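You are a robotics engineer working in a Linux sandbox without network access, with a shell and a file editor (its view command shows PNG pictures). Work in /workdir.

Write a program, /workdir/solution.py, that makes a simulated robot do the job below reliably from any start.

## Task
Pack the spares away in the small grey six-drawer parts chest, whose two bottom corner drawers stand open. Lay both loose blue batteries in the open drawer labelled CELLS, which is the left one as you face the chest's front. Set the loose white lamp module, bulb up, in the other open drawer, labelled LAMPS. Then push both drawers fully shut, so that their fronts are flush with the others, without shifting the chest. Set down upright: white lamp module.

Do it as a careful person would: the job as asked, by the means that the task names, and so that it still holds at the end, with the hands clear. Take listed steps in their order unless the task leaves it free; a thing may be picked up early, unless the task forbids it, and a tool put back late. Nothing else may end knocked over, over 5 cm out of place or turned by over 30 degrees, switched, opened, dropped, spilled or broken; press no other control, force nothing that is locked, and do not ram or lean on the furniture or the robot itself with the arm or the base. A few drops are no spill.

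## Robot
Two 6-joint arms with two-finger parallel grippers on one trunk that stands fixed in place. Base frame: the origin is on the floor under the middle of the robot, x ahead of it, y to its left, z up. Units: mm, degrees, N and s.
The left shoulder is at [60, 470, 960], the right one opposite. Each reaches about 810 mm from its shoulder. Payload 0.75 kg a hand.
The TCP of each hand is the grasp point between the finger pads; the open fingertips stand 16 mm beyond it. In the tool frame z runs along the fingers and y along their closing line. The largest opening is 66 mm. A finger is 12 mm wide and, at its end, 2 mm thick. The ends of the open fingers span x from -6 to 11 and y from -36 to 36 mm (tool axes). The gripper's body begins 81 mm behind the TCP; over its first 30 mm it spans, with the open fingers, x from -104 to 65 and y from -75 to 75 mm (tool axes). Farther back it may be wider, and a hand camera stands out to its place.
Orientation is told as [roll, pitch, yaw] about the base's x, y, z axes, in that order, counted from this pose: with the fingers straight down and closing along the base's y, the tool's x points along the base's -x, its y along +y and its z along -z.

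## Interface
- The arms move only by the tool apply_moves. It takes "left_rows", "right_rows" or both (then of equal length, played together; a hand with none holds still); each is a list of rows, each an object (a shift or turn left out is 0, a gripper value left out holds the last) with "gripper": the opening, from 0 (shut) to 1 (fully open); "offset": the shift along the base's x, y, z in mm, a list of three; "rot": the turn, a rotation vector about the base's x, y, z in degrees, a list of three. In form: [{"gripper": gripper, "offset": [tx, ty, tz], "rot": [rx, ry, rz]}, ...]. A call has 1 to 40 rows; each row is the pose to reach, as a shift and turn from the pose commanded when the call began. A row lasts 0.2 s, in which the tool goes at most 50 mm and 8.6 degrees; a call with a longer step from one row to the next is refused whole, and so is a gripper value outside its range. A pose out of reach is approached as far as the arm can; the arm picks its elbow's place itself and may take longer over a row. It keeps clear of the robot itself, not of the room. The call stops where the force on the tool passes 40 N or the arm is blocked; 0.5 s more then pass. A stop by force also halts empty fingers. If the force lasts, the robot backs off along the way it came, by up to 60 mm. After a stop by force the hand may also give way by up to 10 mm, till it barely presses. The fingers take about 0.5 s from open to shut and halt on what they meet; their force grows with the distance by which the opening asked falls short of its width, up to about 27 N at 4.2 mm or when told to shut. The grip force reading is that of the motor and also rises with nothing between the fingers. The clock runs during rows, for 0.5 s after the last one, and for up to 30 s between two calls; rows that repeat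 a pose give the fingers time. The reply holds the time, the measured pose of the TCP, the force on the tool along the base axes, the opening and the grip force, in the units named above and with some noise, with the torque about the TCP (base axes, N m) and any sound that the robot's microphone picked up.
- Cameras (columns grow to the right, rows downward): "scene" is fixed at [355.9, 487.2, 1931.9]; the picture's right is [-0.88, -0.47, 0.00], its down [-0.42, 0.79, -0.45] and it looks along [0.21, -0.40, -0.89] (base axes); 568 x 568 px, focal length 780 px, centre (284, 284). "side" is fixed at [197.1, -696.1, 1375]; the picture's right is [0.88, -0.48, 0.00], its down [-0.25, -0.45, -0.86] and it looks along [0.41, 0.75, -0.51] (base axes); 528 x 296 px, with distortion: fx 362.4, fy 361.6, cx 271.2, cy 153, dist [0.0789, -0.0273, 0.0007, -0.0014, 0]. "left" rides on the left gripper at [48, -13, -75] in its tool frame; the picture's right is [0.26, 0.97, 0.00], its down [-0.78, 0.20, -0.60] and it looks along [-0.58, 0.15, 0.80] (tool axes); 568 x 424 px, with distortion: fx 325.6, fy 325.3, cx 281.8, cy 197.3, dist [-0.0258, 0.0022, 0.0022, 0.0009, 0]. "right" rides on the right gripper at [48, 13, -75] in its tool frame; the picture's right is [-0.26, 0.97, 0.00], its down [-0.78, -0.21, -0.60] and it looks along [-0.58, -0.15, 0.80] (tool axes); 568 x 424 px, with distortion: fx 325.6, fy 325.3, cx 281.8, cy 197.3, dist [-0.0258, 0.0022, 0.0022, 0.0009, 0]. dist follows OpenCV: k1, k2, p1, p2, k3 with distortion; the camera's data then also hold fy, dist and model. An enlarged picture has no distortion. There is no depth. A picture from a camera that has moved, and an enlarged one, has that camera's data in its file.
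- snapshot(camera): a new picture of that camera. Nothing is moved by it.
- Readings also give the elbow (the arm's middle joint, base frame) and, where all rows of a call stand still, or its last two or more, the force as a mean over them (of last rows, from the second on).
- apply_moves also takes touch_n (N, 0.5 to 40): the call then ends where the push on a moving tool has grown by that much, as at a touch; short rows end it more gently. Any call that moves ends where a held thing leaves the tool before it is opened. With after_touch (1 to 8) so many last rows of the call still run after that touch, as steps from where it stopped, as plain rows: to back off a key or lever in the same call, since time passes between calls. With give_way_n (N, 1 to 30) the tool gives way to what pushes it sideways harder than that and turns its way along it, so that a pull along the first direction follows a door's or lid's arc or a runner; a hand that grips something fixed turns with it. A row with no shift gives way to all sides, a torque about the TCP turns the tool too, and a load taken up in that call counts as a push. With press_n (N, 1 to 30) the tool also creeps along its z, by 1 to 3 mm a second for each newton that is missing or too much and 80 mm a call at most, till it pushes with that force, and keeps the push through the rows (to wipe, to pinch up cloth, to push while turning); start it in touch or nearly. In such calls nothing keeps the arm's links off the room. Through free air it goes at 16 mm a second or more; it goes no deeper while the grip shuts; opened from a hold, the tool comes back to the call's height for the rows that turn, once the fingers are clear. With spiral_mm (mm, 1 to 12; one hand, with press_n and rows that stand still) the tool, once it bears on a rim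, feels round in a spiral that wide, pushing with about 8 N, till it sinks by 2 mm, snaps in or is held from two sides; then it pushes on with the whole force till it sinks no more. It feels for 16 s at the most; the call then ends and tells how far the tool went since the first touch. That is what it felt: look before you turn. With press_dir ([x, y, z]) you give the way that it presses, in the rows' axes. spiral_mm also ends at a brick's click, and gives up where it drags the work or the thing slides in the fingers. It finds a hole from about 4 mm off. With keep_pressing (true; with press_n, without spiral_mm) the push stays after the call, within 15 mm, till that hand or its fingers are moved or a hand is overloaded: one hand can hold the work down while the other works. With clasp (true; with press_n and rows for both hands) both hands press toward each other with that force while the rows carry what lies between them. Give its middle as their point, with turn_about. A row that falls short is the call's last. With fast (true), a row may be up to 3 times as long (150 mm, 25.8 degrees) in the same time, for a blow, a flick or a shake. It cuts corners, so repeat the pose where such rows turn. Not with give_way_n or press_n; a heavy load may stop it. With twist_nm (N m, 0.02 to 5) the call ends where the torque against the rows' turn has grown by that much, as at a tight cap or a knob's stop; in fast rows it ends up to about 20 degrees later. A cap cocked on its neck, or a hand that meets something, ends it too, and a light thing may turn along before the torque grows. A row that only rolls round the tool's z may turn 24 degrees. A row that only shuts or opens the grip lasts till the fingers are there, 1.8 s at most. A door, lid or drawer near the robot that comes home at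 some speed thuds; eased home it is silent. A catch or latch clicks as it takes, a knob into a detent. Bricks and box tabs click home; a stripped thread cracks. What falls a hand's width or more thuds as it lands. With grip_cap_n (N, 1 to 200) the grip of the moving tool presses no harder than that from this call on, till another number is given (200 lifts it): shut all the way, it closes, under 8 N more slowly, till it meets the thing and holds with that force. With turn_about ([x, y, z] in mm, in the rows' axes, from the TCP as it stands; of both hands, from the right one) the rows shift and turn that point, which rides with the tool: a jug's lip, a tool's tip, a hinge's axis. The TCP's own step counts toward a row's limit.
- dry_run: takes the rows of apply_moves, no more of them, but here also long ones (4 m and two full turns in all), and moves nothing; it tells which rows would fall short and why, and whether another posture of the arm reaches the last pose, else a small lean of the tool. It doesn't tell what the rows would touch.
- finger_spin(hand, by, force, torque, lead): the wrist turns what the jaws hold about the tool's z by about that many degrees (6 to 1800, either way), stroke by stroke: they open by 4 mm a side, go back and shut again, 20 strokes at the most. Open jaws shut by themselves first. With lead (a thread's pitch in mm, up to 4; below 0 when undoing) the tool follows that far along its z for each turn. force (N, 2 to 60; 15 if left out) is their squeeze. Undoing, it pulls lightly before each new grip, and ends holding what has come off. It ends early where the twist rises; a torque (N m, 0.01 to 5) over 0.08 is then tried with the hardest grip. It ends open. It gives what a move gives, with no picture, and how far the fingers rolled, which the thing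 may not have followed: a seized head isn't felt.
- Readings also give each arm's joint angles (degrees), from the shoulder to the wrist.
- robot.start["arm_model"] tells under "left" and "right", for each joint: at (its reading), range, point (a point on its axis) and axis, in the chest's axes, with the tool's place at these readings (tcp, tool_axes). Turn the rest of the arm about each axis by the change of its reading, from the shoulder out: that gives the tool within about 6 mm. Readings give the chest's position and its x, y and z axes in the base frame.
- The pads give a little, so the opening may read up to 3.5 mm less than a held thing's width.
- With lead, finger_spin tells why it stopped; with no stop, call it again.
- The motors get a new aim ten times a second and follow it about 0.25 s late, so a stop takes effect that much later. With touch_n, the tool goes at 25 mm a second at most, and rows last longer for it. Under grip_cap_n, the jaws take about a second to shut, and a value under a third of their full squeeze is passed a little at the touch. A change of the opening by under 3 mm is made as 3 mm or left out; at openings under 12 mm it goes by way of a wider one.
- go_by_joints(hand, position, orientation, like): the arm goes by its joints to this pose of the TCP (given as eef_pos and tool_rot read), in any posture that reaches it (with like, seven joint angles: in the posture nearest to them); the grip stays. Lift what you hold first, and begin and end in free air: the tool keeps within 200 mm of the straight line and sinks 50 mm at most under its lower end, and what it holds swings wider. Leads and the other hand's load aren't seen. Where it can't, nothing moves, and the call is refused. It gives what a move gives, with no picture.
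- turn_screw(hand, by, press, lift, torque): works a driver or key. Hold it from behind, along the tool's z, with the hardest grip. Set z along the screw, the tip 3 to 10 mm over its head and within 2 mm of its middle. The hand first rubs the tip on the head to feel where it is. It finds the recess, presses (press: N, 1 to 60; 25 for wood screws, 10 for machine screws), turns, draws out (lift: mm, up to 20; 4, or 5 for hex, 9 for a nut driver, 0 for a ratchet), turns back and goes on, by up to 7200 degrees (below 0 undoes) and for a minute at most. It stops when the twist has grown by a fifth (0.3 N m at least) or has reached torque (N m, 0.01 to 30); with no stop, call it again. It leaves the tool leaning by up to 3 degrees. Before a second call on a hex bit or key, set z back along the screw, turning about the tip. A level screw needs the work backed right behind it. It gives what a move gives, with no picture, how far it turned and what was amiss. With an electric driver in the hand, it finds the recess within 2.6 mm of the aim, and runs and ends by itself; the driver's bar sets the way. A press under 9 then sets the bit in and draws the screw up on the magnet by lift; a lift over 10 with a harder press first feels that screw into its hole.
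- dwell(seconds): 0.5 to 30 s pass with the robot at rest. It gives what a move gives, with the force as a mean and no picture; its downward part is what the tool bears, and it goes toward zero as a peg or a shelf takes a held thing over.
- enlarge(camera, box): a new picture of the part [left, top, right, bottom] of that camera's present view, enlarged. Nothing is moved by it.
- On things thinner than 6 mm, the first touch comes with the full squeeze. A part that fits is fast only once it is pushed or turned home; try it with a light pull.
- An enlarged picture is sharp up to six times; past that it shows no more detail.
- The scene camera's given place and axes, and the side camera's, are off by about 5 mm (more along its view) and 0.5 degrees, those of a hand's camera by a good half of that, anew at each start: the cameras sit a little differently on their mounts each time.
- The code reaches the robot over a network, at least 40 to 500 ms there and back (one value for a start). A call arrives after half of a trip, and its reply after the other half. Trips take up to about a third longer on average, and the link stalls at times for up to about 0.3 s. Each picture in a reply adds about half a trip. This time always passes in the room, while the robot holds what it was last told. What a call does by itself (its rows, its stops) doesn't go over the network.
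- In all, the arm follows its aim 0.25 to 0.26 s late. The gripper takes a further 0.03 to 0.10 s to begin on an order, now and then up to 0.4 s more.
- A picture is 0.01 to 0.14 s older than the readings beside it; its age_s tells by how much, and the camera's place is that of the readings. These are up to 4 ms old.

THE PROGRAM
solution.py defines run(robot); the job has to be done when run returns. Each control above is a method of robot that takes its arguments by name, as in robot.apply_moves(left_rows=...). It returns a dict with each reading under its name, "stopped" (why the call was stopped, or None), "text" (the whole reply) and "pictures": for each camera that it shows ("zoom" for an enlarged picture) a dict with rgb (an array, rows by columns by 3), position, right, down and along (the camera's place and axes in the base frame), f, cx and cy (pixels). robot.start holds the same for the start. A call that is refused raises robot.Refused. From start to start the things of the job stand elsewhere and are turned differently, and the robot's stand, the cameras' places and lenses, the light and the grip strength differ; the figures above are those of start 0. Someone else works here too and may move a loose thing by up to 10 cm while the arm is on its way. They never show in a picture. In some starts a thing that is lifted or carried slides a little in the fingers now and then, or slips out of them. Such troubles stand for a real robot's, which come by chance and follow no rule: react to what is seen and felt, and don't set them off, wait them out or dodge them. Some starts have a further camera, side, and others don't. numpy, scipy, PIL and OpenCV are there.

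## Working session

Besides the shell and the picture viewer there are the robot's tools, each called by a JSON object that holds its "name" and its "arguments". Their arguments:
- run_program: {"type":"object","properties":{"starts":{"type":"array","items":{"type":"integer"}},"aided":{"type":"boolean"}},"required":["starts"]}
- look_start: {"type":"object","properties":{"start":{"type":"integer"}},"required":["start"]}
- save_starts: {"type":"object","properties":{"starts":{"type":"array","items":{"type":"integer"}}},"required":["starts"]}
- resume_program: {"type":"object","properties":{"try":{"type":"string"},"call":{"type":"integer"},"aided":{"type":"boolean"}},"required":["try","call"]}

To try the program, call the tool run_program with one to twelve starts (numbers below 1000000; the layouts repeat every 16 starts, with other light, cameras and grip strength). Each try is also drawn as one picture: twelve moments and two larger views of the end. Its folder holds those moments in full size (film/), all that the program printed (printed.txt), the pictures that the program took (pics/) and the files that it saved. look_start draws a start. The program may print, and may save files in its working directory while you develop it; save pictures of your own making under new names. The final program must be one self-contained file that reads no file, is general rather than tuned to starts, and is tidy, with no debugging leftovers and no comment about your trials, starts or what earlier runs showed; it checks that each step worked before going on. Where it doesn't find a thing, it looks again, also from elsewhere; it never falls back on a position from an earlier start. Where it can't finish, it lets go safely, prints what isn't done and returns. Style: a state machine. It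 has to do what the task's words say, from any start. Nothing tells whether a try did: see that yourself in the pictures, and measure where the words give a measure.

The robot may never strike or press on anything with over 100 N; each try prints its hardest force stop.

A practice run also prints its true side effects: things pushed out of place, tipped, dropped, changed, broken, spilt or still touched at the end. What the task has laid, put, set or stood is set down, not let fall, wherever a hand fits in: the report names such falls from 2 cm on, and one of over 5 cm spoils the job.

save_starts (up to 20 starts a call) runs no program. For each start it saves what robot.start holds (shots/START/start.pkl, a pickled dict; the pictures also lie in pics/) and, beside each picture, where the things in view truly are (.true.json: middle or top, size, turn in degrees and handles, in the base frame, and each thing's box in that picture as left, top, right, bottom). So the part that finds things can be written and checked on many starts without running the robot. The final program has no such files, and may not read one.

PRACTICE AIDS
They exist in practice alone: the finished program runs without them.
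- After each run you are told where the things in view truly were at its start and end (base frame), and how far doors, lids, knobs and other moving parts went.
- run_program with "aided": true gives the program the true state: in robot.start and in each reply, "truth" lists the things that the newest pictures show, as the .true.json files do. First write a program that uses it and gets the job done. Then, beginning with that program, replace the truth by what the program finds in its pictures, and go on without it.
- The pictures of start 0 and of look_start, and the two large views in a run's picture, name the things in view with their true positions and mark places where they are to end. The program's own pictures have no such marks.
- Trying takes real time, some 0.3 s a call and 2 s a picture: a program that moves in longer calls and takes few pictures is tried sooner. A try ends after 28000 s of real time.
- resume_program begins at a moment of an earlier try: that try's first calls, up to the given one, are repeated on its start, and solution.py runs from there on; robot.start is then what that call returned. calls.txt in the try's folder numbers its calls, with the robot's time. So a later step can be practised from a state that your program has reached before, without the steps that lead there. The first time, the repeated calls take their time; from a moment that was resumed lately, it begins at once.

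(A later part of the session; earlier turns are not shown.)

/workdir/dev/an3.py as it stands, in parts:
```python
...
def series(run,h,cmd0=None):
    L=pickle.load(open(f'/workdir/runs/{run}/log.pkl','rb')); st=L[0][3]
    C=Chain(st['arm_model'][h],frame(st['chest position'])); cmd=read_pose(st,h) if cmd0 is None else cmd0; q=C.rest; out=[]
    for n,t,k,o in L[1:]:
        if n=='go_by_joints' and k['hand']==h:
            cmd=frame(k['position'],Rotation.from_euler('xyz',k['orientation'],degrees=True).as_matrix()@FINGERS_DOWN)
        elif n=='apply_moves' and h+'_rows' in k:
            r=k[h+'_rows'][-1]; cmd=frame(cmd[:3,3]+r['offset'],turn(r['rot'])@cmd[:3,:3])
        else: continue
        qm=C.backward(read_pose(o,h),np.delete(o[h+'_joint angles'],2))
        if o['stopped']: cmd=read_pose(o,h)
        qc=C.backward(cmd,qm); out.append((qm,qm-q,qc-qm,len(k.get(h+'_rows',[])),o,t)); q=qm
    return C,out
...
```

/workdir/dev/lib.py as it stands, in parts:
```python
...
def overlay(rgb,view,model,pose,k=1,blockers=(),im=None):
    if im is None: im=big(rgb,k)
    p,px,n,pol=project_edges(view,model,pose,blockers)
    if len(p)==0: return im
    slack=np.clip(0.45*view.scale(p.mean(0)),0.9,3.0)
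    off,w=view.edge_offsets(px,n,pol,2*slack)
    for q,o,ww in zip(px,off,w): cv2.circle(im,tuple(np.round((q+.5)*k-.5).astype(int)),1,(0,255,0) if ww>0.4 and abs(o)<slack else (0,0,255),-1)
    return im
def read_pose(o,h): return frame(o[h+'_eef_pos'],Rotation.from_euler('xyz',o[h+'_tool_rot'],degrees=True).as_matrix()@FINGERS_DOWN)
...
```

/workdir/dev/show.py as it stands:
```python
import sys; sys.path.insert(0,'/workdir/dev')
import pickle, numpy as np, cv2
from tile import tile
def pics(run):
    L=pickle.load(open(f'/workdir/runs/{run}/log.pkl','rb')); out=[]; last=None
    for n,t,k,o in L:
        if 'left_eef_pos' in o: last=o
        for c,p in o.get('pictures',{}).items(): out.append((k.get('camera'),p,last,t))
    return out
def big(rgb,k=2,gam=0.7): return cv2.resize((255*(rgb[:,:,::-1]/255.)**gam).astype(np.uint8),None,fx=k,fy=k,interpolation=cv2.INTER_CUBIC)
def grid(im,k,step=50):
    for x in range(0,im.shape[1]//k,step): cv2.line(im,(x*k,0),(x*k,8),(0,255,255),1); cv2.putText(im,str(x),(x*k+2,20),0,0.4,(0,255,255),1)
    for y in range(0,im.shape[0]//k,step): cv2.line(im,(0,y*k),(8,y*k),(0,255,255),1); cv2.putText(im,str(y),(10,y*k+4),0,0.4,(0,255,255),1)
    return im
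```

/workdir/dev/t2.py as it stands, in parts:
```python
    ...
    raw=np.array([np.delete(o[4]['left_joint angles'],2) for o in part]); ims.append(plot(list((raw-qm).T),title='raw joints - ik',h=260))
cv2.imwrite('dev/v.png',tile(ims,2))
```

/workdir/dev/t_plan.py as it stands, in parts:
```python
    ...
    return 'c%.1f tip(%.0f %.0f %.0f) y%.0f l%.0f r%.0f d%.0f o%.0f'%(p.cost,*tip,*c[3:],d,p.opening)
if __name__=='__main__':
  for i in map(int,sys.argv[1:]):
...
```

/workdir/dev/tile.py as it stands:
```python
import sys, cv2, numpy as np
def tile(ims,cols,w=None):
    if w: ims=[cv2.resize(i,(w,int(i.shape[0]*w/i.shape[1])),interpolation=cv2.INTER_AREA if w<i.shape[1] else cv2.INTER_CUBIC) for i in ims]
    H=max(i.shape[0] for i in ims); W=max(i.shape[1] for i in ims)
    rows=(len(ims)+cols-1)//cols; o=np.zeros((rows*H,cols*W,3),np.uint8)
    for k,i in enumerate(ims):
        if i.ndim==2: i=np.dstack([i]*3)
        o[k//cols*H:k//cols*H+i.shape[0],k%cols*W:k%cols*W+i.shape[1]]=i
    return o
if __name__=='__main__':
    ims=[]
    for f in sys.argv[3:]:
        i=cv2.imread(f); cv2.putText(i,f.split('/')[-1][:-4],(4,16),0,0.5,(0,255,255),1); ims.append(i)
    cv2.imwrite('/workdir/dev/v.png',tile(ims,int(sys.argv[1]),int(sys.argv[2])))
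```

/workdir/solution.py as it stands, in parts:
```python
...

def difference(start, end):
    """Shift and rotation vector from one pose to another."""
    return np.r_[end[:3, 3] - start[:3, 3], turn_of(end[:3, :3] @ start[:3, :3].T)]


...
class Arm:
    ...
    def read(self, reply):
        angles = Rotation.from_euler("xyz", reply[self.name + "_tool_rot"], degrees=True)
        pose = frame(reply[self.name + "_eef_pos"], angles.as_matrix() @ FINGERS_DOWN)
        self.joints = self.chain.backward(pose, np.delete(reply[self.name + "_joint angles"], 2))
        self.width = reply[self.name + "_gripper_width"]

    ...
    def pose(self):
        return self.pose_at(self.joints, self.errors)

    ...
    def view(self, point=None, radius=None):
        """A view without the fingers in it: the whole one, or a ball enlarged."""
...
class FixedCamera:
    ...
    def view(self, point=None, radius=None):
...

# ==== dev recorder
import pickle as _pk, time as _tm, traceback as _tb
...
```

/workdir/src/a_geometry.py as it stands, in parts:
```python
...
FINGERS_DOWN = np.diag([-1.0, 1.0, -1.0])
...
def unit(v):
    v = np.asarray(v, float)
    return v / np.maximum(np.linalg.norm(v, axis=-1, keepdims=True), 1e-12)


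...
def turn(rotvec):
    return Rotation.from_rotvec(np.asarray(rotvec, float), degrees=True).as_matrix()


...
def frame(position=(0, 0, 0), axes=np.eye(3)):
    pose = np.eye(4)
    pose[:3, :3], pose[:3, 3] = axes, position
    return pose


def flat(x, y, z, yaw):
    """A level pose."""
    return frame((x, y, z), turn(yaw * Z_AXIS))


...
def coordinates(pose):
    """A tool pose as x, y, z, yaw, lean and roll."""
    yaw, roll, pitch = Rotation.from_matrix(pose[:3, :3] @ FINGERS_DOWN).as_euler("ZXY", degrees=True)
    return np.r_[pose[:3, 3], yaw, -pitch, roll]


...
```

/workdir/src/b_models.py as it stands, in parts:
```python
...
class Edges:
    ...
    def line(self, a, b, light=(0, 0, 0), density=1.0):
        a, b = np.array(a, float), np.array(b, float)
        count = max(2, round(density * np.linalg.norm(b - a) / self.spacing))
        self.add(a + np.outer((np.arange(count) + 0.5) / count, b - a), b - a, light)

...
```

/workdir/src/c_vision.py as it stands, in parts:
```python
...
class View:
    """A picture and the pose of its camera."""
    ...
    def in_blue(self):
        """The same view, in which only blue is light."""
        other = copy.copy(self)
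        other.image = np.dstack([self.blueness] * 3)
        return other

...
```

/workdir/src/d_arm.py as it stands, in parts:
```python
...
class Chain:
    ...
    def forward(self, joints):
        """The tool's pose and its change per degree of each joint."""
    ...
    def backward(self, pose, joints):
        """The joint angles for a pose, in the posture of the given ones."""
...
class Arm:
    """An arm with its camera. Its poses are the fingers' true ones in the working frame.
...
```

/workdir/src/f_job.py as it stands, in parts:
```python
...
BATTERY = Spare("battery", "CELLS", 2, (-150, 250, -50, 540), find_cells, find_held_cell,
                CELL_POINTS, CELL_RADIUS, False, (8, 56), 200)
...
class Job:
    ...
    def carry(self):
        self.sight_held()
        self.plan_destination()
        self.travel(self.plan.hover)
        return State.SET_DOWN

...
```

```bash
cd /workdir; cat > dev/drw.py <<'E'
import pickle,sys
for run in sys.argv[1:]:
    log=pickle.load(open(f'runs/{run}/log.pkl','rb')); last={}
    print('==',run)
    for i,(n,tag,k,o) in enumerate(log):
        for t in o.get('truth') or []:
            if t['name'] in('cells drawer','lamps drawer'):
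                v=t.get('now'); 
                if t['name'] in last and abs(v-last[t['name']][0])>0.15 and tag!='push': print('  ',last[t['name']][1],'->',i,n,tag,t['name'],last[t['name']][0],'->',v)
                last[t['name']]=(v,i)
E
python3 dev/drw.py 009_start1 010_start{0,2,4,9,10,13}; for k in 9 13; do echo == $k; grep -v '^      fits' runs/010_start$k/trace.txt | cut -c1-150 | awk '/PUSH/{exit} {print}' | tail -n +6; done
```

```text
== 009_start1
   57 -> 58 apply_moves set_down cells drawer 120.0 -> 120.6
== 010_start0
   54 -> 55 apply_moves set_down cells drawer 119.9 -> 119.7
   55 -> 56 apply_moves set_down cells drawer 119.7 -> 120.3
   96 -> 97 apply_moves set_down cells drawer 120.3 -> 119.5
   97 -> 98 apply_moves set_down cells drawer 119.5 -> 113.2
   98 -> 99 apply_moves set_down cells drawer 113.2 -> 112.9
   101 -> 102 apply_moves recover cells drawer 112.9 -> 113.4
   107 -> 108 apply_moves set_down cells drawer 113.4 -> 108.2
   108 -> 109 apply_moves set_down cells drawer 108.2 -> 101.8
   109 -> 110 apply_moves set_down cells drawer 101.8 -> 101.6
   111 -> 112 apply_moves set_down cells drawer 101.6 -> 102.7
   112 -> 113 apply_moves set_down cells drawer 102.7 -> 111.0
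   114 -> 115 apply_moves check_drawer cells drawer 111.0 -> 117.8
   118 -> 119 apply_moves check_drawer cells drawer 117.8 -> 124.0
   149 -> 150 apply_moves set_down lamps drawer 120.0 -> 120.2
== 010_start2
   32 -> 33 apply_moves set_down cells drawer 120.0 -> 119.7
   33 -> 34 apply_moves set_down cells drawer 119.7 -> 121.6
== 010_start4
   32 -> 33 apply_moves set_down cells drawer 120.0 -> 119.8
   86 -> 87 apply_moves set_down lamps drawer 120.0 -> 119.8
   88 -> 89 apply_moves set_down lamps drawer 119.8 -> 121.5
== 010_start9
   32 -> 33 apply_moves set_down cells drawer 120.0 -> 120.3
   35 -> 36 apply_moves set_down cells drawer 120.4 -> 123.1
   54 -> 55 apply_moves set_down cells drawer 123.1 -> 122.7
   55 -> 56 apply_moves set_down cells drawer 122.7 -> 120.2
   56 -> 57 apply_moves set_down cells drawer 120.2 -> 119.7
   57 -> 58 apply_moves set_down cells drawer 119.7 -> 120.1
   58 -> 59 apply_moves set_down cells drawer 120.1 -> 119.6
   59 -> 60 apply_moves set_down cells drawer 119.6 -> 122.2
== 010_start10
   33 -> 34 apply_moves set_down cells drawer 120.0 -> 119.5
   34 -> 35 apply_moves set_down cells drawer 119.5 -> 119.1
   35 -> 36 apply_moves set_down cells drawer 119.1 -> 120.6
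   49 -> 50 apply_moves grip cells drawer 120.6 -> 117.9
   50 -> 51 apply_moves grip cells drawer 117.9 -> 116.5
   52 -> 53 apply_moves grip cells drawer 116.5 -> 116.9
   54 -> 55 apply_moves grip cells drawer 117.0 -> 120.1
   69 -> 70 apply_moves grip cells drawer 120.1 -> 113.2
   70 -> 71 apply_moves grip cells drawer 113.2 -> 113.0
   71 -> 72 apply_moves grip cells drawer 113.0 -> 113.6
   74 -> 75 apply_moves grip cells drawer 113.7 -> 116.7
== 010_start13
   36 -> 37 apply_moves set_down cells drawer 120.0 -> 119.7
   37 -> 38 apply_moves set_down cells drawer 119.7 -> 120.3
   63 -> 64 apply_moves set_down cells drawer 120.4 -> 123.4
== 9
[15 34s] CHOOSE 
[15 34s] FIND battery
   spot scene ['(-38 326 7) est-true (-0.5 1.6 0.0) yaw 1 tilt 0', '(-104 254 7) est-true (-0.7 0.2 0.0) yaw -0 tilt 0']
[18 34s] AIM battery
   grasp  c0.9 tip(-103 255 5) ang(47 34 -0) d537 o30 target (-104 254 7) 54
   sight True (-103.2 258.3 3.4) 54  est-true (-0.2 4.3 -3.6) yaw 0 tilt 0
[20 43s] GRIP battery
   sight True (-106.0 255.1 6.9) 54  est-true (-3.0 1.1 -0.1) yaw 0 tilt 0
   miss (-1.0 -0.9 0.9)
   width 12.9
[26 57s] CARRY battery
   held slid 8.1 (-4.3 -0.3 16.4) (-0.68 0.10 0.72) w 12.9  est-true (0.3 3.7 1.6) yaw 6 tilt 2
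   dest True c3.5 tip(-44 87 17) ang(-8 40 -15) d557 o22
[28 63s] SET_DOWN battery
   cal s0.91 n212 (-0.9 0.7 0.6 0.0 0.1 0.2)
   held slid 1.3 (-4.9 0.1 17.3) (-0.68 0.10 0.72) w 12.9  est-true (4.6 -0.2 1.2) yaw 2 tilt 15
   miss (-1.2 0.2 -0.8)
   width 21.9
[37 80s] CHECK_DRAWER battery
   spot left ['(-47 91 15) est-true (0.7 0.4 0.1) yaw -0 tilt 45']
[40 83s] CHOOSE 
[40 83s] FIND battery
   spot scene ['(-38 326 7) est-true (-0.5 1.6 0.0) yaw 1 tilt 0']
[42 83s] AIM battery
   grasp  c0.1 tip(-36 325 5) ang(-37 31 -0) d486 o27 target (-38 326 7) -36
   sight True (-34.6 322.7 2.7) -37  est-true (2.4 -1.3 -4.3) yaw -0 tilt 0
[44 89s] GRIP battery
   sight True (-36.7 323.6 5.1) -37  est-true (0.3 -0.4 -1.9) yaw -0 tilt 0
   miss (-1.1 -0.5 -0.2)
   width 12.9
[50 103s] CARRY battery
   held slid 13.8 (-8.5 2.2 21.7) (-0.72 0.12 0.69) w 12.9  est-true (11.2 -6.0 -3.9) yaw 7 tilt 0
   dest True c7.5 tip(-45 90 19) ang(-8 37 -15) d559 o22
[52 109s] SET_DOWN battery
   cal s0.85 n200 (-0.4 0.3 0.6 -0.0 0.1 0.1)
   held slid 0.7 (-8.2 2.1 21.3) (-0.72 0.11 0.69) w 12.9  est-true (13.5 -0.1 -2.1) yaw 3 tilt 17
   miss (3.4 0.3 5.2)
   width 21.8
[61 126s] CHECK_DRAWER battery
   spot left ['(-68 103 15) est-true (-12.3 -0.2 0.1) yaw 180 tilt 67']
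   spot left ['(-57 102 15) est-true (-0.5 -0.6 0.1) yaw -2 tilt 67', '(-49 76 15) est-true (-0.1 -0.7 0.1) yaw -0 tilt 24']
[68 136s] CHOOSE 
[69 142s] CALIBRATE lamp module
   cam s1.00 (0.9 -0.8 4.0)
[79 164s] CHOOSE 
[79 164s] FIND lamp module
   spot scene ['(-81 -271 0) est-true (-0.2 -0.0 0.3) yaw -180 tilt 0']
[81 164s] AIM lamp module
   grasp  c0.0 tip(-78 -270 14) ang(17 22 0) d454 o32 target (-81 -271 0) 7
   sight True (-81.6 -271.4 0.4) 7  est-true (-0.4 -0.4 0.7) yaw 180 tilt 0
[83 171s] GRIP lamp module
   sight True (-81.4 -271.6 0.2) 7  est-true (-0.3 -0.6 0.5) yaw 180 tilt 0
   miss (0.1 0.6 -0.2)
   width 10.7
[89 187s] CARRY lamp module
   held slid 5.2 (12.8 0.1 27.3) (-0.89 -0.17 0.43) w 10.7  est-true (-0.7 -0.7 0.2) yaw 180 tilt 0
   dest True c0.0 tip(-47 -95 25) ang(34 26 -1) d541 o20
[91 191s] SET_DOWN lamp module
   cal s0.93 n103 (-0.5 0.1 -0.1 0.0 -0.1 0.0)
   held slid 0.9 (12.6 -0.1 27.1) (-0.89 -0.17 0.42) w 10.7  est-true (-0.2 0.1 -0.2) yaw 179 tilt 3
   miss (-0.4 0.6 1.0)
   width 19.7
[98 205s] CHECK_DRAWER lamp module
   spot right ['(-52 -99 8) est-true (-0.3 -0.4 0.3) yaw 180 tilt 0']
[101 208s] CHOOSE 
== 13
[15 29s] CHOOSE 
[15 29s] FIND battery
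   spot scene ['(-64 349 7) est-true (-0.3 0.9 0.0) yaw -0 tilt 0', '(-35 251 7) est-true (-0.5 0.1 0.0) yaw -0 tilt 0']
[18 29s] AIM battery
   grasp  c0.4 tip(-34 252 3) ang(45 18 -0) d522 o28 target (-35 251 7) 48
   sight True (-30.1 254.5 3.9) 48  est-true (3.9 3.5 -3.1) yaw -0 tilt 0
[20 35s] GRIP battery
   sight True (-31.1 254.2 5.9) 48  est-true (2.9 3.2 -1.1) yaw -0 tilt 0
   miss (-0.6 -2.5 0.7)
   width 13.0
[30 50s] CARRY battery
   held slid 3.6 (-0.6 0.1 10.9) (-0.95 0.01 0.32) w 13.0  est-true (2.6 1.6 0.5) yaw 0 tilt 4
   dest True c0.6 tip(-68 93 13) ang(-7 15 -10) d524 o22
[32 55s] SET_DOWN battery
   cal s0.85 n98 (0.1 0.9 0.3 -0.2 -0.1 -0.3)
   held slid 0.7 (-0.9 0.2 11.4) (-0.95 0.01 0.32) w 13.0  est-true (0.4 -0.4 0.1) yaw -0 tilt 15
   miss (-0.0 0.9 -0.3)
   width 21.9
[39 66s] CHECK_DRAWER battery
   spot left ['(-82 96 15) est-true (-12.8 1.7 0.1) yaw 180 tilt 23']
[42 68s] CHOOSE 
[42 68s] FIND battery
   spot scene ['(-64 349 7) est-true (-0.3 0.9 0.0) yaw -0 tilt 0']
[44 68s] AIM battery
   grasp  c0.1 tip(-63 348 3) ang(-46 18 0) d445 o27 target (-64 349 7) -46
   sight True (-61.8 346.9 4.5) -45  est-true (2.2 -1.1 -2.5) yaw 1 tilt 0
[46 72s] GRIP battery
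   sight True (-62.8 347.9 6.2) -45  est-true (1.2 -0.1 -0.8) yaw 1 tilt 0
   miss (0.9 1.2 1.5)
   width 13.0
[56 87s] CARRY battery
   held slid 3.3 (1.2 0.3 10.8) (-0.94 0.01 0.33) w 13.0  est-true (0.3 0.4 0.8) yaw 1 tilt 10
   dest True c0.5 tip(-35 115 13) ang(4 22 2) d547 o22
[58 92s] SET_DOWN battery
   cal s0.97 n108 (-0.2 0.7 -0.5 -0.0 -0.2 -0.2)
   held slid 0.4 (1.1 0.3 11.1) (-0.95 0.01 0.32) w 13.0  est-true (1.6 0.8 -1.0) yaw 0 tilt 8
   miss (0.0 -0.7 -0.6)
   width 21.9
[65 103s] CHECK_DRAWER battery
   spot left ['(-73 91 15) est-true (-0.7 -0.4 0.1) yaw 0 tilt 23', '(-42 112 15) est-true (-0.5 -0.2 0.1) yaw 0 tilt 1']
[68 105s] CHOOSE 
[69 108s] CALIBRATE lamp module
   cam s1.00 (3.7 -0.2 -0.0)
[79 125s] CHOOSE 
[79 125s] FIND lamp module
   spot scene []
   spot right []
   spot right []
   spot right []
   spot right ['(-80 -195 0) est-true (-1.5 0.2 0.3) yaw -179 tilt 0']
[93 144s] AIM lamp module
   grasp  c0.9 tip(-81 -192 15) ang(102 27 0) d538 o32 target (-80 -195 0) 127
   sight True (-79.4 -193.5 -0.1) 126  est-true (-0.5 1.5 0.2) yaw -180 tilt 0
[95 154s] GRIP lamp module
   sight True (-79.5 -193.9 0.4) 126  est-true (-0.6 1.2 0.7) yaw -180 tilt 0
   miss (-1.1 -0.5 0.3)
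   width 11.1
[103 167s] CARRY lamp module
   held slid 0.8 (9.5 0.1 28.4) (-0.80 0.42 0.43) w 11.1  est-true (-1.1 1.1 1.0) yaw 180 tilt 1
   dest True c0.8 tip(-49 -98 25) ang(20 28 1) d556 o20
[105 172s] SET_DOWN lamp module
   cal s0.80 n85 (-0.3 -0.8 0.5 0.1 -0.1 0.2)
   held slid 1.2 (9.5 -0.4 28.7) (-0.80 0.41 0.44) w 11.1  est-true (0.7 -0.3 0.7) yaw 180 tilt 1
   miss (-0.5 0.8 0.6)
   width 20.0
[112 183s] CHECK_DRAWER lamp module
   spot right ['(-52 -98 8) est-true (-0.7 0.1 0.3) yaw -180 tilt 0']
[115 185s] CHOOSE 
```

```bash
cd /workdir; cat dev/lib.py; ls runs/010_start0/pics | head -30; sed -n 28,40p runs/010_start0/calls.txt | cut -c1-200
```

```text
import sys, glob, pickle, json, time
sys.path.insert(0,'/workdir/dev')
for f in sorted(glob.glob('/workdir/src/*.py')): exec(compile(open(f).read(),f,'exec'))
from show import pics, big
from tile import tile
np.set_printoptions(precision=2,suppress=True,linewidth=170)
def overlay(rgb,view,model,pose,k=1,blockers=(),im=None):
    if im is None: im=big(rgb,k)
    p,px,n,pol=project_edges(view,model,pose,blockers)
    if len(p)==0: return im
    slack=np.clip(0.45*view.scale(p.mean(0)),0.9,3.0)
    off,w=view.edge_offsets(px,n,pol,2*slack)
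    for q,o,ww in zip(px,off,w): cv2.circle(im,tuple(np.round((q+.5)*k-.5).astype(int)),1,(0,255,0) if ww>0.4 and abs(o)<slack else (0,0,255),-1)
    return im
def read_pose(o,h): return frame(o[h+'_eef_pos'],Rotation.from_euler('xyz',o[h+'_tool_rot'],degrees=True).as_matrix()@FINGERS_DOWN)
def truth(i):
    th={}
    for f in glob.glob(f'/workdir/shots/{i}/pics/*.true.json'):
        for t in json.load(open(f))['things']: th[(t['name'],tuple(t.get('centre',t.get('top'))))]=t
    th=list(th.values()); d=[t for t in th if t['name']=='cells drawer'][0]['centre']
    return np.array([d[0]+40,d[1]-108,800.]),th
000_left.json
000_left.png
000_right.json
000_right.png
000_scene.json
000_scene.png
000_side.json
000_side.png
006_scene.json
006_scene.png
009_zoom.json
009_zoom.png
011_left.json
011_left.png
014_left.json
014_left.png
016_left.json
016_left.png
019_left.json
019_left.png
020_scene.json
020_scene.png
021_zoom.json
021_zoom.png
022_zoom.json
022_zoom.png
024_zoom.json
024_zoom.png
026_zoom.json
026_zoom.png
28 43.2 s apply_moves
29 44.4 s apply_moves
30 45.5 s apply_moves
31 47.3 s apply_moves
32 50.5 s apply_moves
33 50.5 s enlarge
34 54.4 s apply_moves
35 54.5 s snapshot
36 54.9 s enlarge
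37 55.1 s enlarge
38 57.0 s apply_moves
39 57.1 s snapshot
40 57.5 s enlarge
```

```bash
cd /workdir; python3 - <<'E'
import sys; sys.path.insert(0,'dev')
from lib import *
log=pickle.load(open('runs/010_start0/log.pkl','rb'))
for i in list(range(94,123)):
    n,tag,k,o=log[i]
    d=[t.get('now') for t in o.get('truth') or [] if t['name']=='cells drawer']
    if 'left_eef_pos' in o:
        c=coordinates(read_pose(o,'left')); c[:3]-=(655,0,800)
        print(i,n,tag,len(k.get('left_rows',[])),c.round(0),d,o['left_ft_force'],list(o.get('pictures',{})))
    else: print(i,n,tag,d)
E
```

```text
94 apply_moves carry 18 [-81. 112.  85.  -5.  29. -11.] [120.3] [-17.2, 14.7, -1.0] []
95 snapshot set_down [120.3]
96 enlarge set_down [120.3]
97 apply_moves set_down 10 [-56.  98.  40.  -5.  30. -11.] [119.5] [-19.9, 13.6, 4.2] []
98 apply_moves set_down 6 [-48.  96.  38.  -5.  30. -12.] [113.2] [-11.3, 5.7, 9.7] []
99 apply_moves set_down 4 [-48.  96.  38.  -5.  30. -12.] [112.9] [1.7, -2.1, 14.1] []
100 apply_moves set_down 4 [-47.  98.  38.  -5.  30. -12.] [112.9] [-2.9, 3.1, 16.8] []
101 dwell recover 0 [-47.  99.  37.  -5.  30. -12.] [112.9] [-2.2, 2.0, 16.7] []
102 apply_moves recover 11 [-72. 112.  75.  -5.  29. -11.] [113.4] [19.1, -13.2, -5.1] []
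103 go_by_joints recover 0 [-73. 112.  72.  -5.  29. -11.] [113.4] [2.9, -1.2, 4.3] []
104 enlarge carry [113.4]
105 apply_moves carry 4 [-75. 110.  88.  -4.  30. -11.] [113.4] [16.0, -10.3, -5.0] []
106 snapshot set_down [113.4]
107 enlarge set_down [113.4]
108 apply_moves set_down 11 [-56.  98.  36.  -4.  30. -11.] [108.2] [-13.6, 10.5, 13.2] []
109 apply_moves set_down 5 [-48.  98.  36.  -4.  31. -12.] [101.8] [-15.1, 11.1, 16.0] []
110 apply_moves set_down 4 [-48.  98.  36.  -4.  31. -12.] [101.6] [0.9, 1.8, 19.7] []
111 apply_moves set_down 4 [-48.  98.  36.  -4.  31. -12.] [101.6] [-11.1, 10.4, 19.8] []
112 apply_moves set_down 5 [-51.  97.  27.  -4.  31. -11.] [102.7] [4.5, -1.4, 18.6] []
113 apply_moves set_down 9 [-64. 100.  41.  -4.  29. -10.] [111.0] [19.3, -14.8, -6.6] []
114 apply_moves set_down 7 [-77. 109.  92.  -4.  30. -11.] [111.0] [19.1, -14.9, -4.0] []
115 apply_moves check_drawer 9 [-100.  112.   70.  -11.   22.    3.] [117.8] [-18.7, 17.3, 0.5] []
116 snapshot check_drawer [117.8]
117 enlarge check_drawer [117.8]
118 enlarge check_drawer [117.8]
119 apply_moves check_drawer 15 [-108.  157.  120.  -45.    6.    1.] [124.0] [-9.0, 5.9, -1.0] []
120 snapshot check_drawer [124.0]
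121 enlarge check_drawer [124.0]
122 apply_moves choose 15 [-373.  402.  224.   -1.    1.    1.] [124.0] [11.2, -5.7, 2.9] []
```

```bash
cd /workdir; nproc; free -g | head -2; cat > dev/replay.py <<'E'
"""replay.py run... : re-run a run's own solution.py on its logged replies and dump the vision problems to dev/cases/run.pkl"""
import sys, pickle, os, numpy as np
from multiprocessing import Pool
def replay(run):
    src=open(f'/workdir/runs/{run}/solution.py').read().split('# ==== dev recorder')[0]
    G={}; exec(compile(src,run,'exec'),G)
    log=pickle.load(open(f'/workdir/runs/{run}/log.pkl','rb'))
    class Refused(Exception): pass
    class R:
        def __init__(s): s.start=log[0][3]; s.i=0; s.Refused=Refused; s.truth=None
        def __getattr__(s,n):
            def g(**k):
                s.i+=1; assert log[s.i][0]==n,(s.i,n,log[s.i][0]); s.truth=log[s.i][3].get('truth',s.truth); return log[s.i][3]
            return g
    r=R(); cases=[]; lags=[]
    d=[t for t in r.start.get('truth',[]) if t['name'] in('cells drawer','lamps drawer')]
    O=np.array([d[0]['centre'][0]+40,d[0]['centre'][1]-(108 if d[0]['name'][0]=='c' else -108),800.]) if d else None
    def wrap(f,kind):
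        def g(view,*a):
            o=f(view,*a); rep=log[r.i][3]; pic=list(rep['pictures'].values())[0]
            cases.append(dict(kind=kind,run=run,call=r.i,tag=log[r.i][1],camera=log[r.i][2]['camera'],zoom='box' in log[r.i][2],picture=pic,pose=view.pose.copy(),usable=view.usable.copy(),args=a,
                 arm=job.arm.pose,width=job.arm.width,O=O,truth=r.truth,out=[tuple(x) for x in (o if isinstance(o,list) else [o])]))
            return o
        return g
    for S in('BATTERY','LAMP'):
        G[S]=G[S]._replace(find=wrap(G[S].find,S),find_held=wrap(G[S].find_held,'held '+S))
    mv=G['Arm'].move
    def move(self,poses,*a,**k):
        o=mv(self,poses,*a,**k); lags.append((self.name,log[r.i][1],r.i,self.lags.copy(),G['difference'](poses[-1],self.pose))); return o
    G['Arm'].move=move
    job=G['Job'](r)
    try: job.run()
    except Exception as e: print(run,'EXC',repr(e))
    os.makedirs('/workdir/dev/cases',exist_ok=True)
    pickle.dump((cases,lags),open(f'/workdir/dev/cases/{run}.pkl','wb')); print(run,len(cases),r.i,len(log)-1)
if __name__=='__main__':
    with Pool(4) as p: p.map(replay,sys.argv[1:])
E
time OMP_NUM_THREADS=1 python3 dev/replay.py 009_start1 010_start{0,2,4,9,10,13}
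```

```text
2
               total        used        free      shared  buff/cache   available
Mem:               3           0           3           0           0           3
Not done: 1 battery not seen in the CELLS drawer
010_start2 35 125 125
The spares are packed and both drawers shut.
010_start4 25 124 124
The spares are packed and both drawers shut.
010_start9 28 121 121
SET_DOWN was interrupted: the spare does not get down to its place
The spares are packed and both drawers shut.
010_start0 46 174 174
The spares are packed and both drawers shut.
010_start13 33 144 144
real	1m37.502s
user	3m10.550s
sys	0m2.179s
```

```bash
cd /workdir; ls -la dev/cases; cat > dev/cs.py <<'E'
from lib import *
def load(runs=None):
    out=[]
    for f in sorted(glob.glob('/workdir/dev/cases/*.pkl')):
        if runs is None or any(r in f for r in runs): out+=pickle.load(open(f,'rb'))[0]
    return out
def mkview(c):
    v=View(c['picture']); v.pose=c['pose'].copy(); v.usable=c['usable'].copy(); return v
def trues(c,name):
    return [flat(*(np.array(t['centre'])-c['O']-(0,0,16.3*(name!='battery'))),t['yaw']) for t in c['truth'] or [] if t['name']==name]
E
python3 - <<'E'
import sys; sys.path.insert(0,'dev')
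from cs import *
for f in sorted(glob.glob('dev/cases/*.pkl')):
    L=pickle.load(open(f,'rb'))[1]
    for h in('left','right'):
        a=np.array([l[3] for l in L if l[0]==h]); m=np.array([l[4] for l in L if l[0]==h])
        print(f[10:-4],h[0],'fw',np.median(a[:,0],0),'bw',np.median(a[:,1],0),'sh range',a[:,0,1].min().round(1),a[:,0,1].max().round(1),a[:,1,1].min().round(1),a[:,1,1].max().round(1),'el',a[:,0,2].min().round(1),a[:,0,2].max().round(1),a[:,1,2].min().round(1),a[:,1,2].max().round(1),'zmiss',m[:,2].min().round(),m[:,2].max().round())
C=load(['010_start0','010_start9'])
ims=[]
for c in C:
    if c['kind']=='held BATTERY' and (c['call'] in(33,36,51,27,73,93)) or (c['kind']=='BATTERY' and c['call'] in(20,24) and c['run'][-1]=='0'):
        v=mkview(c); im=overlay(c['picture']['rgb'],v.in_blue(),sleeve_model,c['out'][0][0]); im=overlay(None,v,cap_model,c['out'][0][0],im=im)
        cv2.putText(im,f"{c['run']} {c['call']}",(5,20),0,.6,(0,255,255),2); ims.append(im)
print(len(ims))
ims=ims[:6]
cv2.imwrite('dev/v.png',np.vstack([np.hstack([cv2.resize(i,(568,424)) for i in ims[k:k+3]]) for k in(0,3)]))
E
```

```text
total 244900
drwxr-xr-x 2 agent agent     4096 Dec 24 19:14 .
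drwxr-xr-x 3 agent agent     4096 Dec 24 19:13 ..
-rw-r--r-- 1 agent agent 35412666 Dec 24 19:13 009_start1.pkl
-rw-r--r-- 1 agent agent 47272015 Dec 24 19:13 010_start0.pkl
-rw-r--r-- 1 agent agent 41177691 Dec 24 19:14 010_start10.pkl
-rw-r--r-- 1 agent agent 35141269 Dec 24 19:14 010_start13.pkl
-rw-r--r-- 1 agent agent 36026197 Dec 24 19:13 010_start2.pkl
-rw-r--r-- 1 agent agent 26411216 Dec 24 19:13 010_start4.pkl
-rw-r--r-- 1 agent agent 29304346 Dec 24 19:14 010_start9.pkl
009_start1 l fw [ 0.17 -0.43  0.05  0.13  0.2   0.25] bw [-0.16 -2.4  -0.71 -0.32 -0.34 -0.16] sh range -0.7 0.5 -2.9 -1.2 el -0.1 0.2 -1.0 -0.3 zmiss -16.0 8.0
009_start1 r fw [ 0.1  -0.3   0.1  -0.11  0.25  0.13] bw [-0.21 -2.39 -0.94 -0.1  -0.33 -0.02] sh range -0.5 -0.1 -2.8 -0.3 el -0.2 0.4 -1.1 -0.8 zmiss -17.0 14.0
010_start0 l fw [ 0.12 -0.26  0.09  0.19  0.12  0.12] bw [-0.15 -2.58 -0.77 -0.29 -0.27 -0.12] sh range -1.4 2.7 -3.2 -1.3 el -0.4 0.5 -1.2 0.3 zmiss -35.0 11.0
010_start0 r fw [ 0.23 -0.26  0.26  0.12  0.2   0.24] bw [-0.1  -2.43 -1.03 -0.1  -0.27  0.11] sh range -1.1 -0.0 -3.3 -1.0 el 0.1 0.6 -1.6 -0.2 zmiss -16.0 13.0
010_start10 l fw [ 0.18 -0.42  0.39  0.14  0.01  0.22] bw [-0.13 -3.03 -0.75 -0.22 -0.33 -0.19] sh range -0.7 0.6 -3.3 -1.5 el 0.0 1.0 -1.0 -0.3 zmiss -21.0 9.0
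010_start10 r fw [ 0.08 -0.41  0.24  0.05  0.05  0.13] bw [-0.14 -2.4  -0.67 -0.17 -0.18 -0.13] sh range -0.9 -0.2 -3.1 -0.8 el -0.1 0.7 -1.0 -0.1 zmiss -18.0 14.0
010_start13 l fw [ 0.25 -0.2   0.17  0.1   0.24  0.31] bw [-0.17 -2.14 -0.9  -0.3  -0.3  -0.08] sh range -0.4 0.1 -2.7 -0.5 el -0.2 0.5 -1.3 -0.7 zmiss -14.0 13.0
010_start13 r fw [ 0.18 -0.29  0.09  0.24  0.15  0.16] bw [-0.16 -2.54 -0.74 -0.18 -0.29 -0.11] sh range -0.5 0.3 -3.3 -0.4 el -0.1 0.5 -1.5 -0.5 zmiss -21.0 13.0
010_start2 l fw [ 0.16 -0.38  0.17  0.21  0.22  0.16] bw [-0.16 -2.66 -0.8  -0.26 -0.3  -0.18] sh range -0.5 0.2 -3.0 -0.7 el -0.4 0.5 -1.3 -0.4 zmiss -16.0 13.0
010_start2 r fw [ 0.12 -0.22 -0.11  0.09  0.26  0.04] bw [-0.1  -2.29 -0.99 -0.08 -0.23 -0.05] sh range -0.7 0.1 -3.0 -0.6 el -0.3 0.3 -1.1 -0.4 zmiss -16.0 12.0
010_start4 l fw [ 0.13 -0.34  0.12  0.1   0.21  0.1 ] bw [-0.14 -2.62 -0.78 -0.18 -0.2  -0.17] sh range -0.6 0.0 -2.9 -0.7 el -0.1 0.3 -1.3 -0.5 zmiss -16.0 11.0
010_start4 r fw [ 0.17 -0.44 -0.01 -0.01  0.29  0.13] bw [-0.06 -2.46 -0.83 -0.14 -0.38 -0.02] sh range -0.7 0.1 -3.0 0.1 el -0.3 0.2 -1.3 -0.2 zmiss -19.0 13.0
010_start9 l fw [ 0.16 -0.33  0.06  0.05  0.1   0.  ] bw [-0.22 -2.57 -0.68 -0.19 -0.19 -0.14] sh range -0.8 0.4 -3.2 -0.8 el -0.2 0.8 -1.3 -0.4 zmiss -20.0 9.0
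010_start9 r fw [ 0.12 -0.35  0.22  0.12  0.16  0.1 ] bw [-0.14 -2.18 -0.99 -0.2  -0.13 -0.22] sh range -1.3 -0.0 -3.1 -0.6 el -0.0 0.5 -1.2 -0.8 zmiss -14.0 10.0
7
```

View /workdir/dev/v.png

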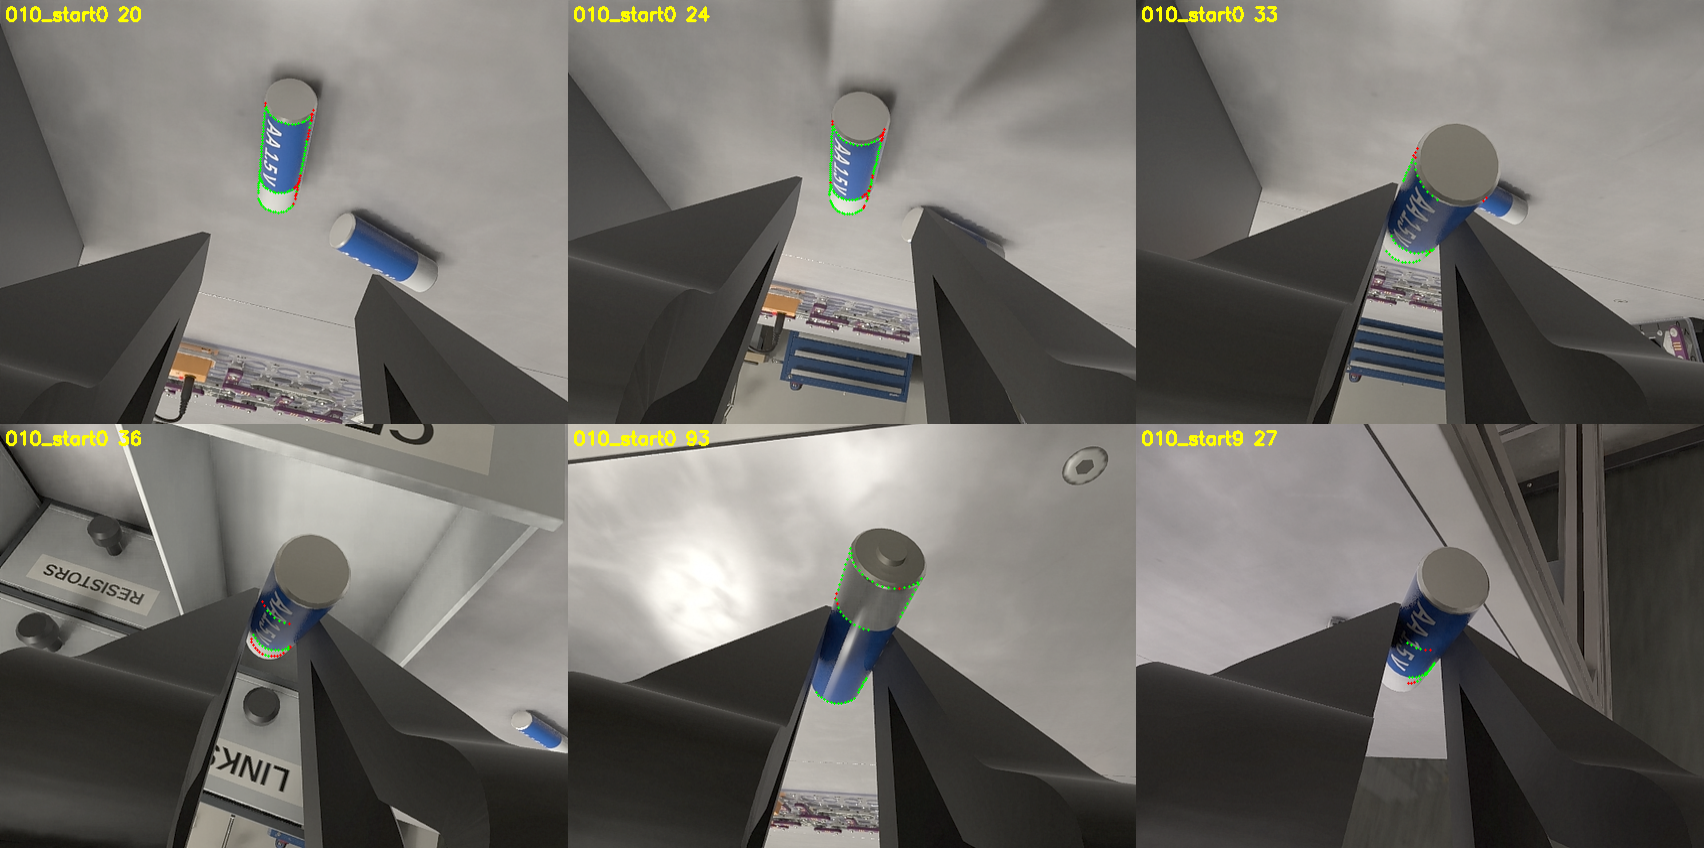

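```bash
cd /workdir; python3 - <<'E'
import sys; sys.path.insert(0,'dev')
from cs import *
from collections import defaultdict
D=defaultdict(list)
for f in sorted(glob.glob('dev/cases/*.pkl')):
    L=pickle.load(open(f,'rb'))[1]
    prev=None;k=0
    for l in L:
        k=k+1 if prev==(l[0],l[1]) else 0; prev=(l[0],l[1])
        D[(l[1],min(k,6))].append(l[4][2])
for key in sorted(D): print(key,len(D[key]),np.round(np.percentile(D[key],[0,10,50,90,100]),1))
E
```

```text
('aim', 0) 28 [-4.3 -3.2 -0.5  2.2  6.2]
('aim', 1) 10 [-9.5 -3.3 -0.   2.1  2.4]
('aim', 2) 1 [2.3 2.3 2.3 2.3 2.3]
('aim', 3) 1 [-2.4 -2.4 -2.4 -2.4 -2.4]
('aim', 4) 1 [-0.6 -0.6 -0.6 -0.6 -0.6]
('aim', 5) 1 [1.1 1.1 1.1 1.1 1.1]
('aim', 6) 10 [-3.6 -1.7  0.6  1.6  2.4]
('calibrate', 0) 14 [-15.2 -11.4  -1.3   0.1   0.6]
('calibrate', 1) 14 [-9.4 -4.3 -1.8  0.8  1.3]
('calibrate', 2) 14 [-21.4 -18.5 -15.5   0.3   1. ]
('calibrate', 3) 14 [-1.4 -1.1  1.4  4.   9.8]
('calibrate', 4) 14 [-4.2 -3.6 -1.   0.7  1.1]
('carry', 0) 21 [-5.8 -3.8 -1.1  0.7  3.3]
('carry', 1) 2 [-5.  -4.7 -3.4 -2.1 -1.7]
('carry', 2) 1 [-0.8 -0.8 -0.8 -0.8 -0.8]
('carry', 3) 1 [-0.2 -0.2 -0.2 -0.2 -0.2]
('carry', 4) 1 [0.4 0.4 0.4 0.4 0.4]
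('check_drawer', 0) 19 [-34.8  -3.4   0.7   1.8   4.1]
('check_drawer', 1) 2 [-4.  -3.8 -3.2 -2.6 -2.4]
('choose', 0) 14 [ 4.6  4.9  5.9  7.5 10.7]
('find', 0) 3 [-2.4 -1.6  1.3  4.8  5.7]
('find', 1) 1 [1.5 1.5 1.5 1.5 1.5]
('find', 2) 1 [-0.4 -0.4 -0.4 -0.4 -0.4]
('find', 3) 1 [-1.5 -1.5 -1.5 -1.5 -1.5]
('finish', 0) 7 [2.6 3.  5.4 5.9 6.4]
('grip', 0) 26 [-5.8 -1.8  0.3  2.2  3.3]
('grip', 1) 26 [-6.2 -2.7 -0.3  1.5  1.9]
('grip', 2) 22 [-0.8 -0.5  0.4  3.6  5.1]
('grip', 3) 22 [-9.5 -7.5  0.1  3.3  4.7]
('grip', 4) 7 [-0.3  0.   1.4  3.8  4.6]
('grip', 5) 7 [-5.6 -5.   1.4  3.8  4.6]
('grip', 6) 10 [-8.3 -7.4  1.1  3.4  4.5]
('park', 0) 14 [ 7.2  8.2 12.2 13.4 14.4]
('push', 0) 14 [-0.2  1.2  3.   5.7  6.6]
('push', 1) 14 [-4.  -3.1  0.3  2.1  3.1]
('push', 2) 14 [-3.5 -3.  -1.6 -0.1  1.4]
('push', 3) 14 [-3.5 -2.6 -1.5 -0.9  0.2]
('push', 4) 14 [-20.7 -19.9 -12.7  -6.8  -6.6]
('push', 5) 14 [-1.9  0.4  1.5  2.4  3.1]
('push', 6) 12 [-3.6 -2.5 -0.6  2.8  2.9]
('recover', 0) 1 [-10.8 -10.8 -10.8 -10.8 -10.8]
('set_down', 0) 21 [-2.1 -1.2 -0.1  1.4  2.9]
('set_down', 1) 21 [-1.2 -0.7  0.6  8.7 11.3]
('set_down', 2) 21 [-9.8 -7.8 -2.5  7.6 10.8]
('set_down', 3) 21 [-3.8 -1.4  0.9  5.2 10.2]
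('set_down', 4) 6 [-11.   -8.2  -5.2   0.8   1. ]
('set_down', 5) 5 [-2.  -1.3  0.5  1.   1.3]
```

```bash
cd /workdir; cat > dev/lagfit.py <<'E'
from lib import *
rows=[]
for run in sys.argv[1:]:
    log=pickle.load(open(f'/workdir/runs/{run}/log.pkl','rb')); S=log[0][3]
    class R: start=S
    for h in('left','right'):
        a=Arm(R,h); cmd=None; prev=a.joints
        for i,(n,tag,k,o) in enumerate(log[1:],1):
            if n=='go_by_joints' and k['hand']==h:
                cmd=frame(k['position'],Rotation.from_euler('xyz',k['orientation'],degrees=True).as_matrix()@FINGERS_DOWN); a.read(o); prev=a.joints; pc=a.chain.backward(cmd,a.joints)
            elif n=='apply_moves' and h+'_rows' in k and cmd is not None:
                seq=[pc]
                for r in k[h+'_rows']: seq.append(a.chain.backward(frame(cmd[:3,3]+r['offset'],turn(r['rot'])@cmd[:3,:3]),seq[-1]))
                cmd=a.chain.forward(seq[-1])[0]; pc=seq[-1]; a.read(o); seq=np.array(seq); d=np.diff(seq,axis=0)
                head=np.zeros(6); run_len=np.zeros(6); nrow=np.zeros(6)
                for j in range(6):
                    for t in range(len(d)-1,-1,-1):
                        if abs(d[t,j])>0.03 and head[j]==0: head[j]=np.sign(d[t,j])
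                        if d[t,j]*head[j]<-0.03: break
                        run_len[j]+=abs(d[t,j]); nrow[j]+=1
                P=a.chain.forward(a.joints)[0]; sh=a.chain.shoulder
                el=np.array(o[h+'_elbow']); wr=carry(P,(0,0,-200)); out=unit((wr-sh)*(1,1,0))
                rows.append(dict(run=run,h=h,i=i,tag=tag,lag=pc-a.joints,head=head,len=run_len,nrow=nrow,moved=a.joints-prev,el=(el-sh)@out,wr=(wr-sh)@out,tcp=(P[:3,3]-sh)@out,z=P[2,3]-800)); prev=a.joints
pickle.dump(rows,open('/workdir/dev/lags.pkl','wb'))
E
python3 dev/lagfit.py 009_start1 010_start{0,2,4,9,10,13}; python3 - <<'E'
import pickle,numpy as np,sys
import cv2
rows=pickle.load(open('/workdir/dev/lags.pkl','rb'))
im=np.full((900,1400,3),255,np.uint8)
runs=sorted({r['run'] for r in rows}); cols=[(0,0,255),(0,160,0),(255,0,0),(0,160,200),(200,0,200),(200,160,0),(0,0,0)]
for j,(y0,xk) in ((1,(100,lambda r:0.3*r['el']+0.45*r['wr']+0.25*r['tcp'])),(2,(650,lambda r:0.65*(r['wr']-r['el'])+0.35*(r['tcp']-r['el'])+150))):
    for v in np.arange(-3.5,1.1,.5):
        if j==1 or v>-2: cv2.line(im,(0,int(y0-v*110)),(1400,int(y0-v*110)),(220,220,220)); cv2.putText(im,str(v),(0,int(y0-v*110)),0,.5,(0,0,0))
    for r in rows:
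        if r['head'][j]!=0 and r['len'][j]>1.0 and abs(r['moved'][j])>0.5 and r['z']>45:
            p=(int((xk(r)-150)*3.2),int(y0-r['lag'][j]*110)); c=cols[runs.index(r['run'])]
            if r['nrow'][j]>6: cv2.circle(im,p,4,c,-1 if r['head'][j]<0 else 1)
            else: cv2.drawMarker(im,p,c,cv2.MARKER_TILTED_CROSS if r['head'][j]<0 else cv2.MARKER_CROSS,8)
for x in range(200,600,50): cv2.putText(im,str(x),(int((x-150)*3.2),890),0,.5,(0,0,0))
cv2.imwrite('/workdir/dev/v.png',im)
E
```

```text
(no output)
```

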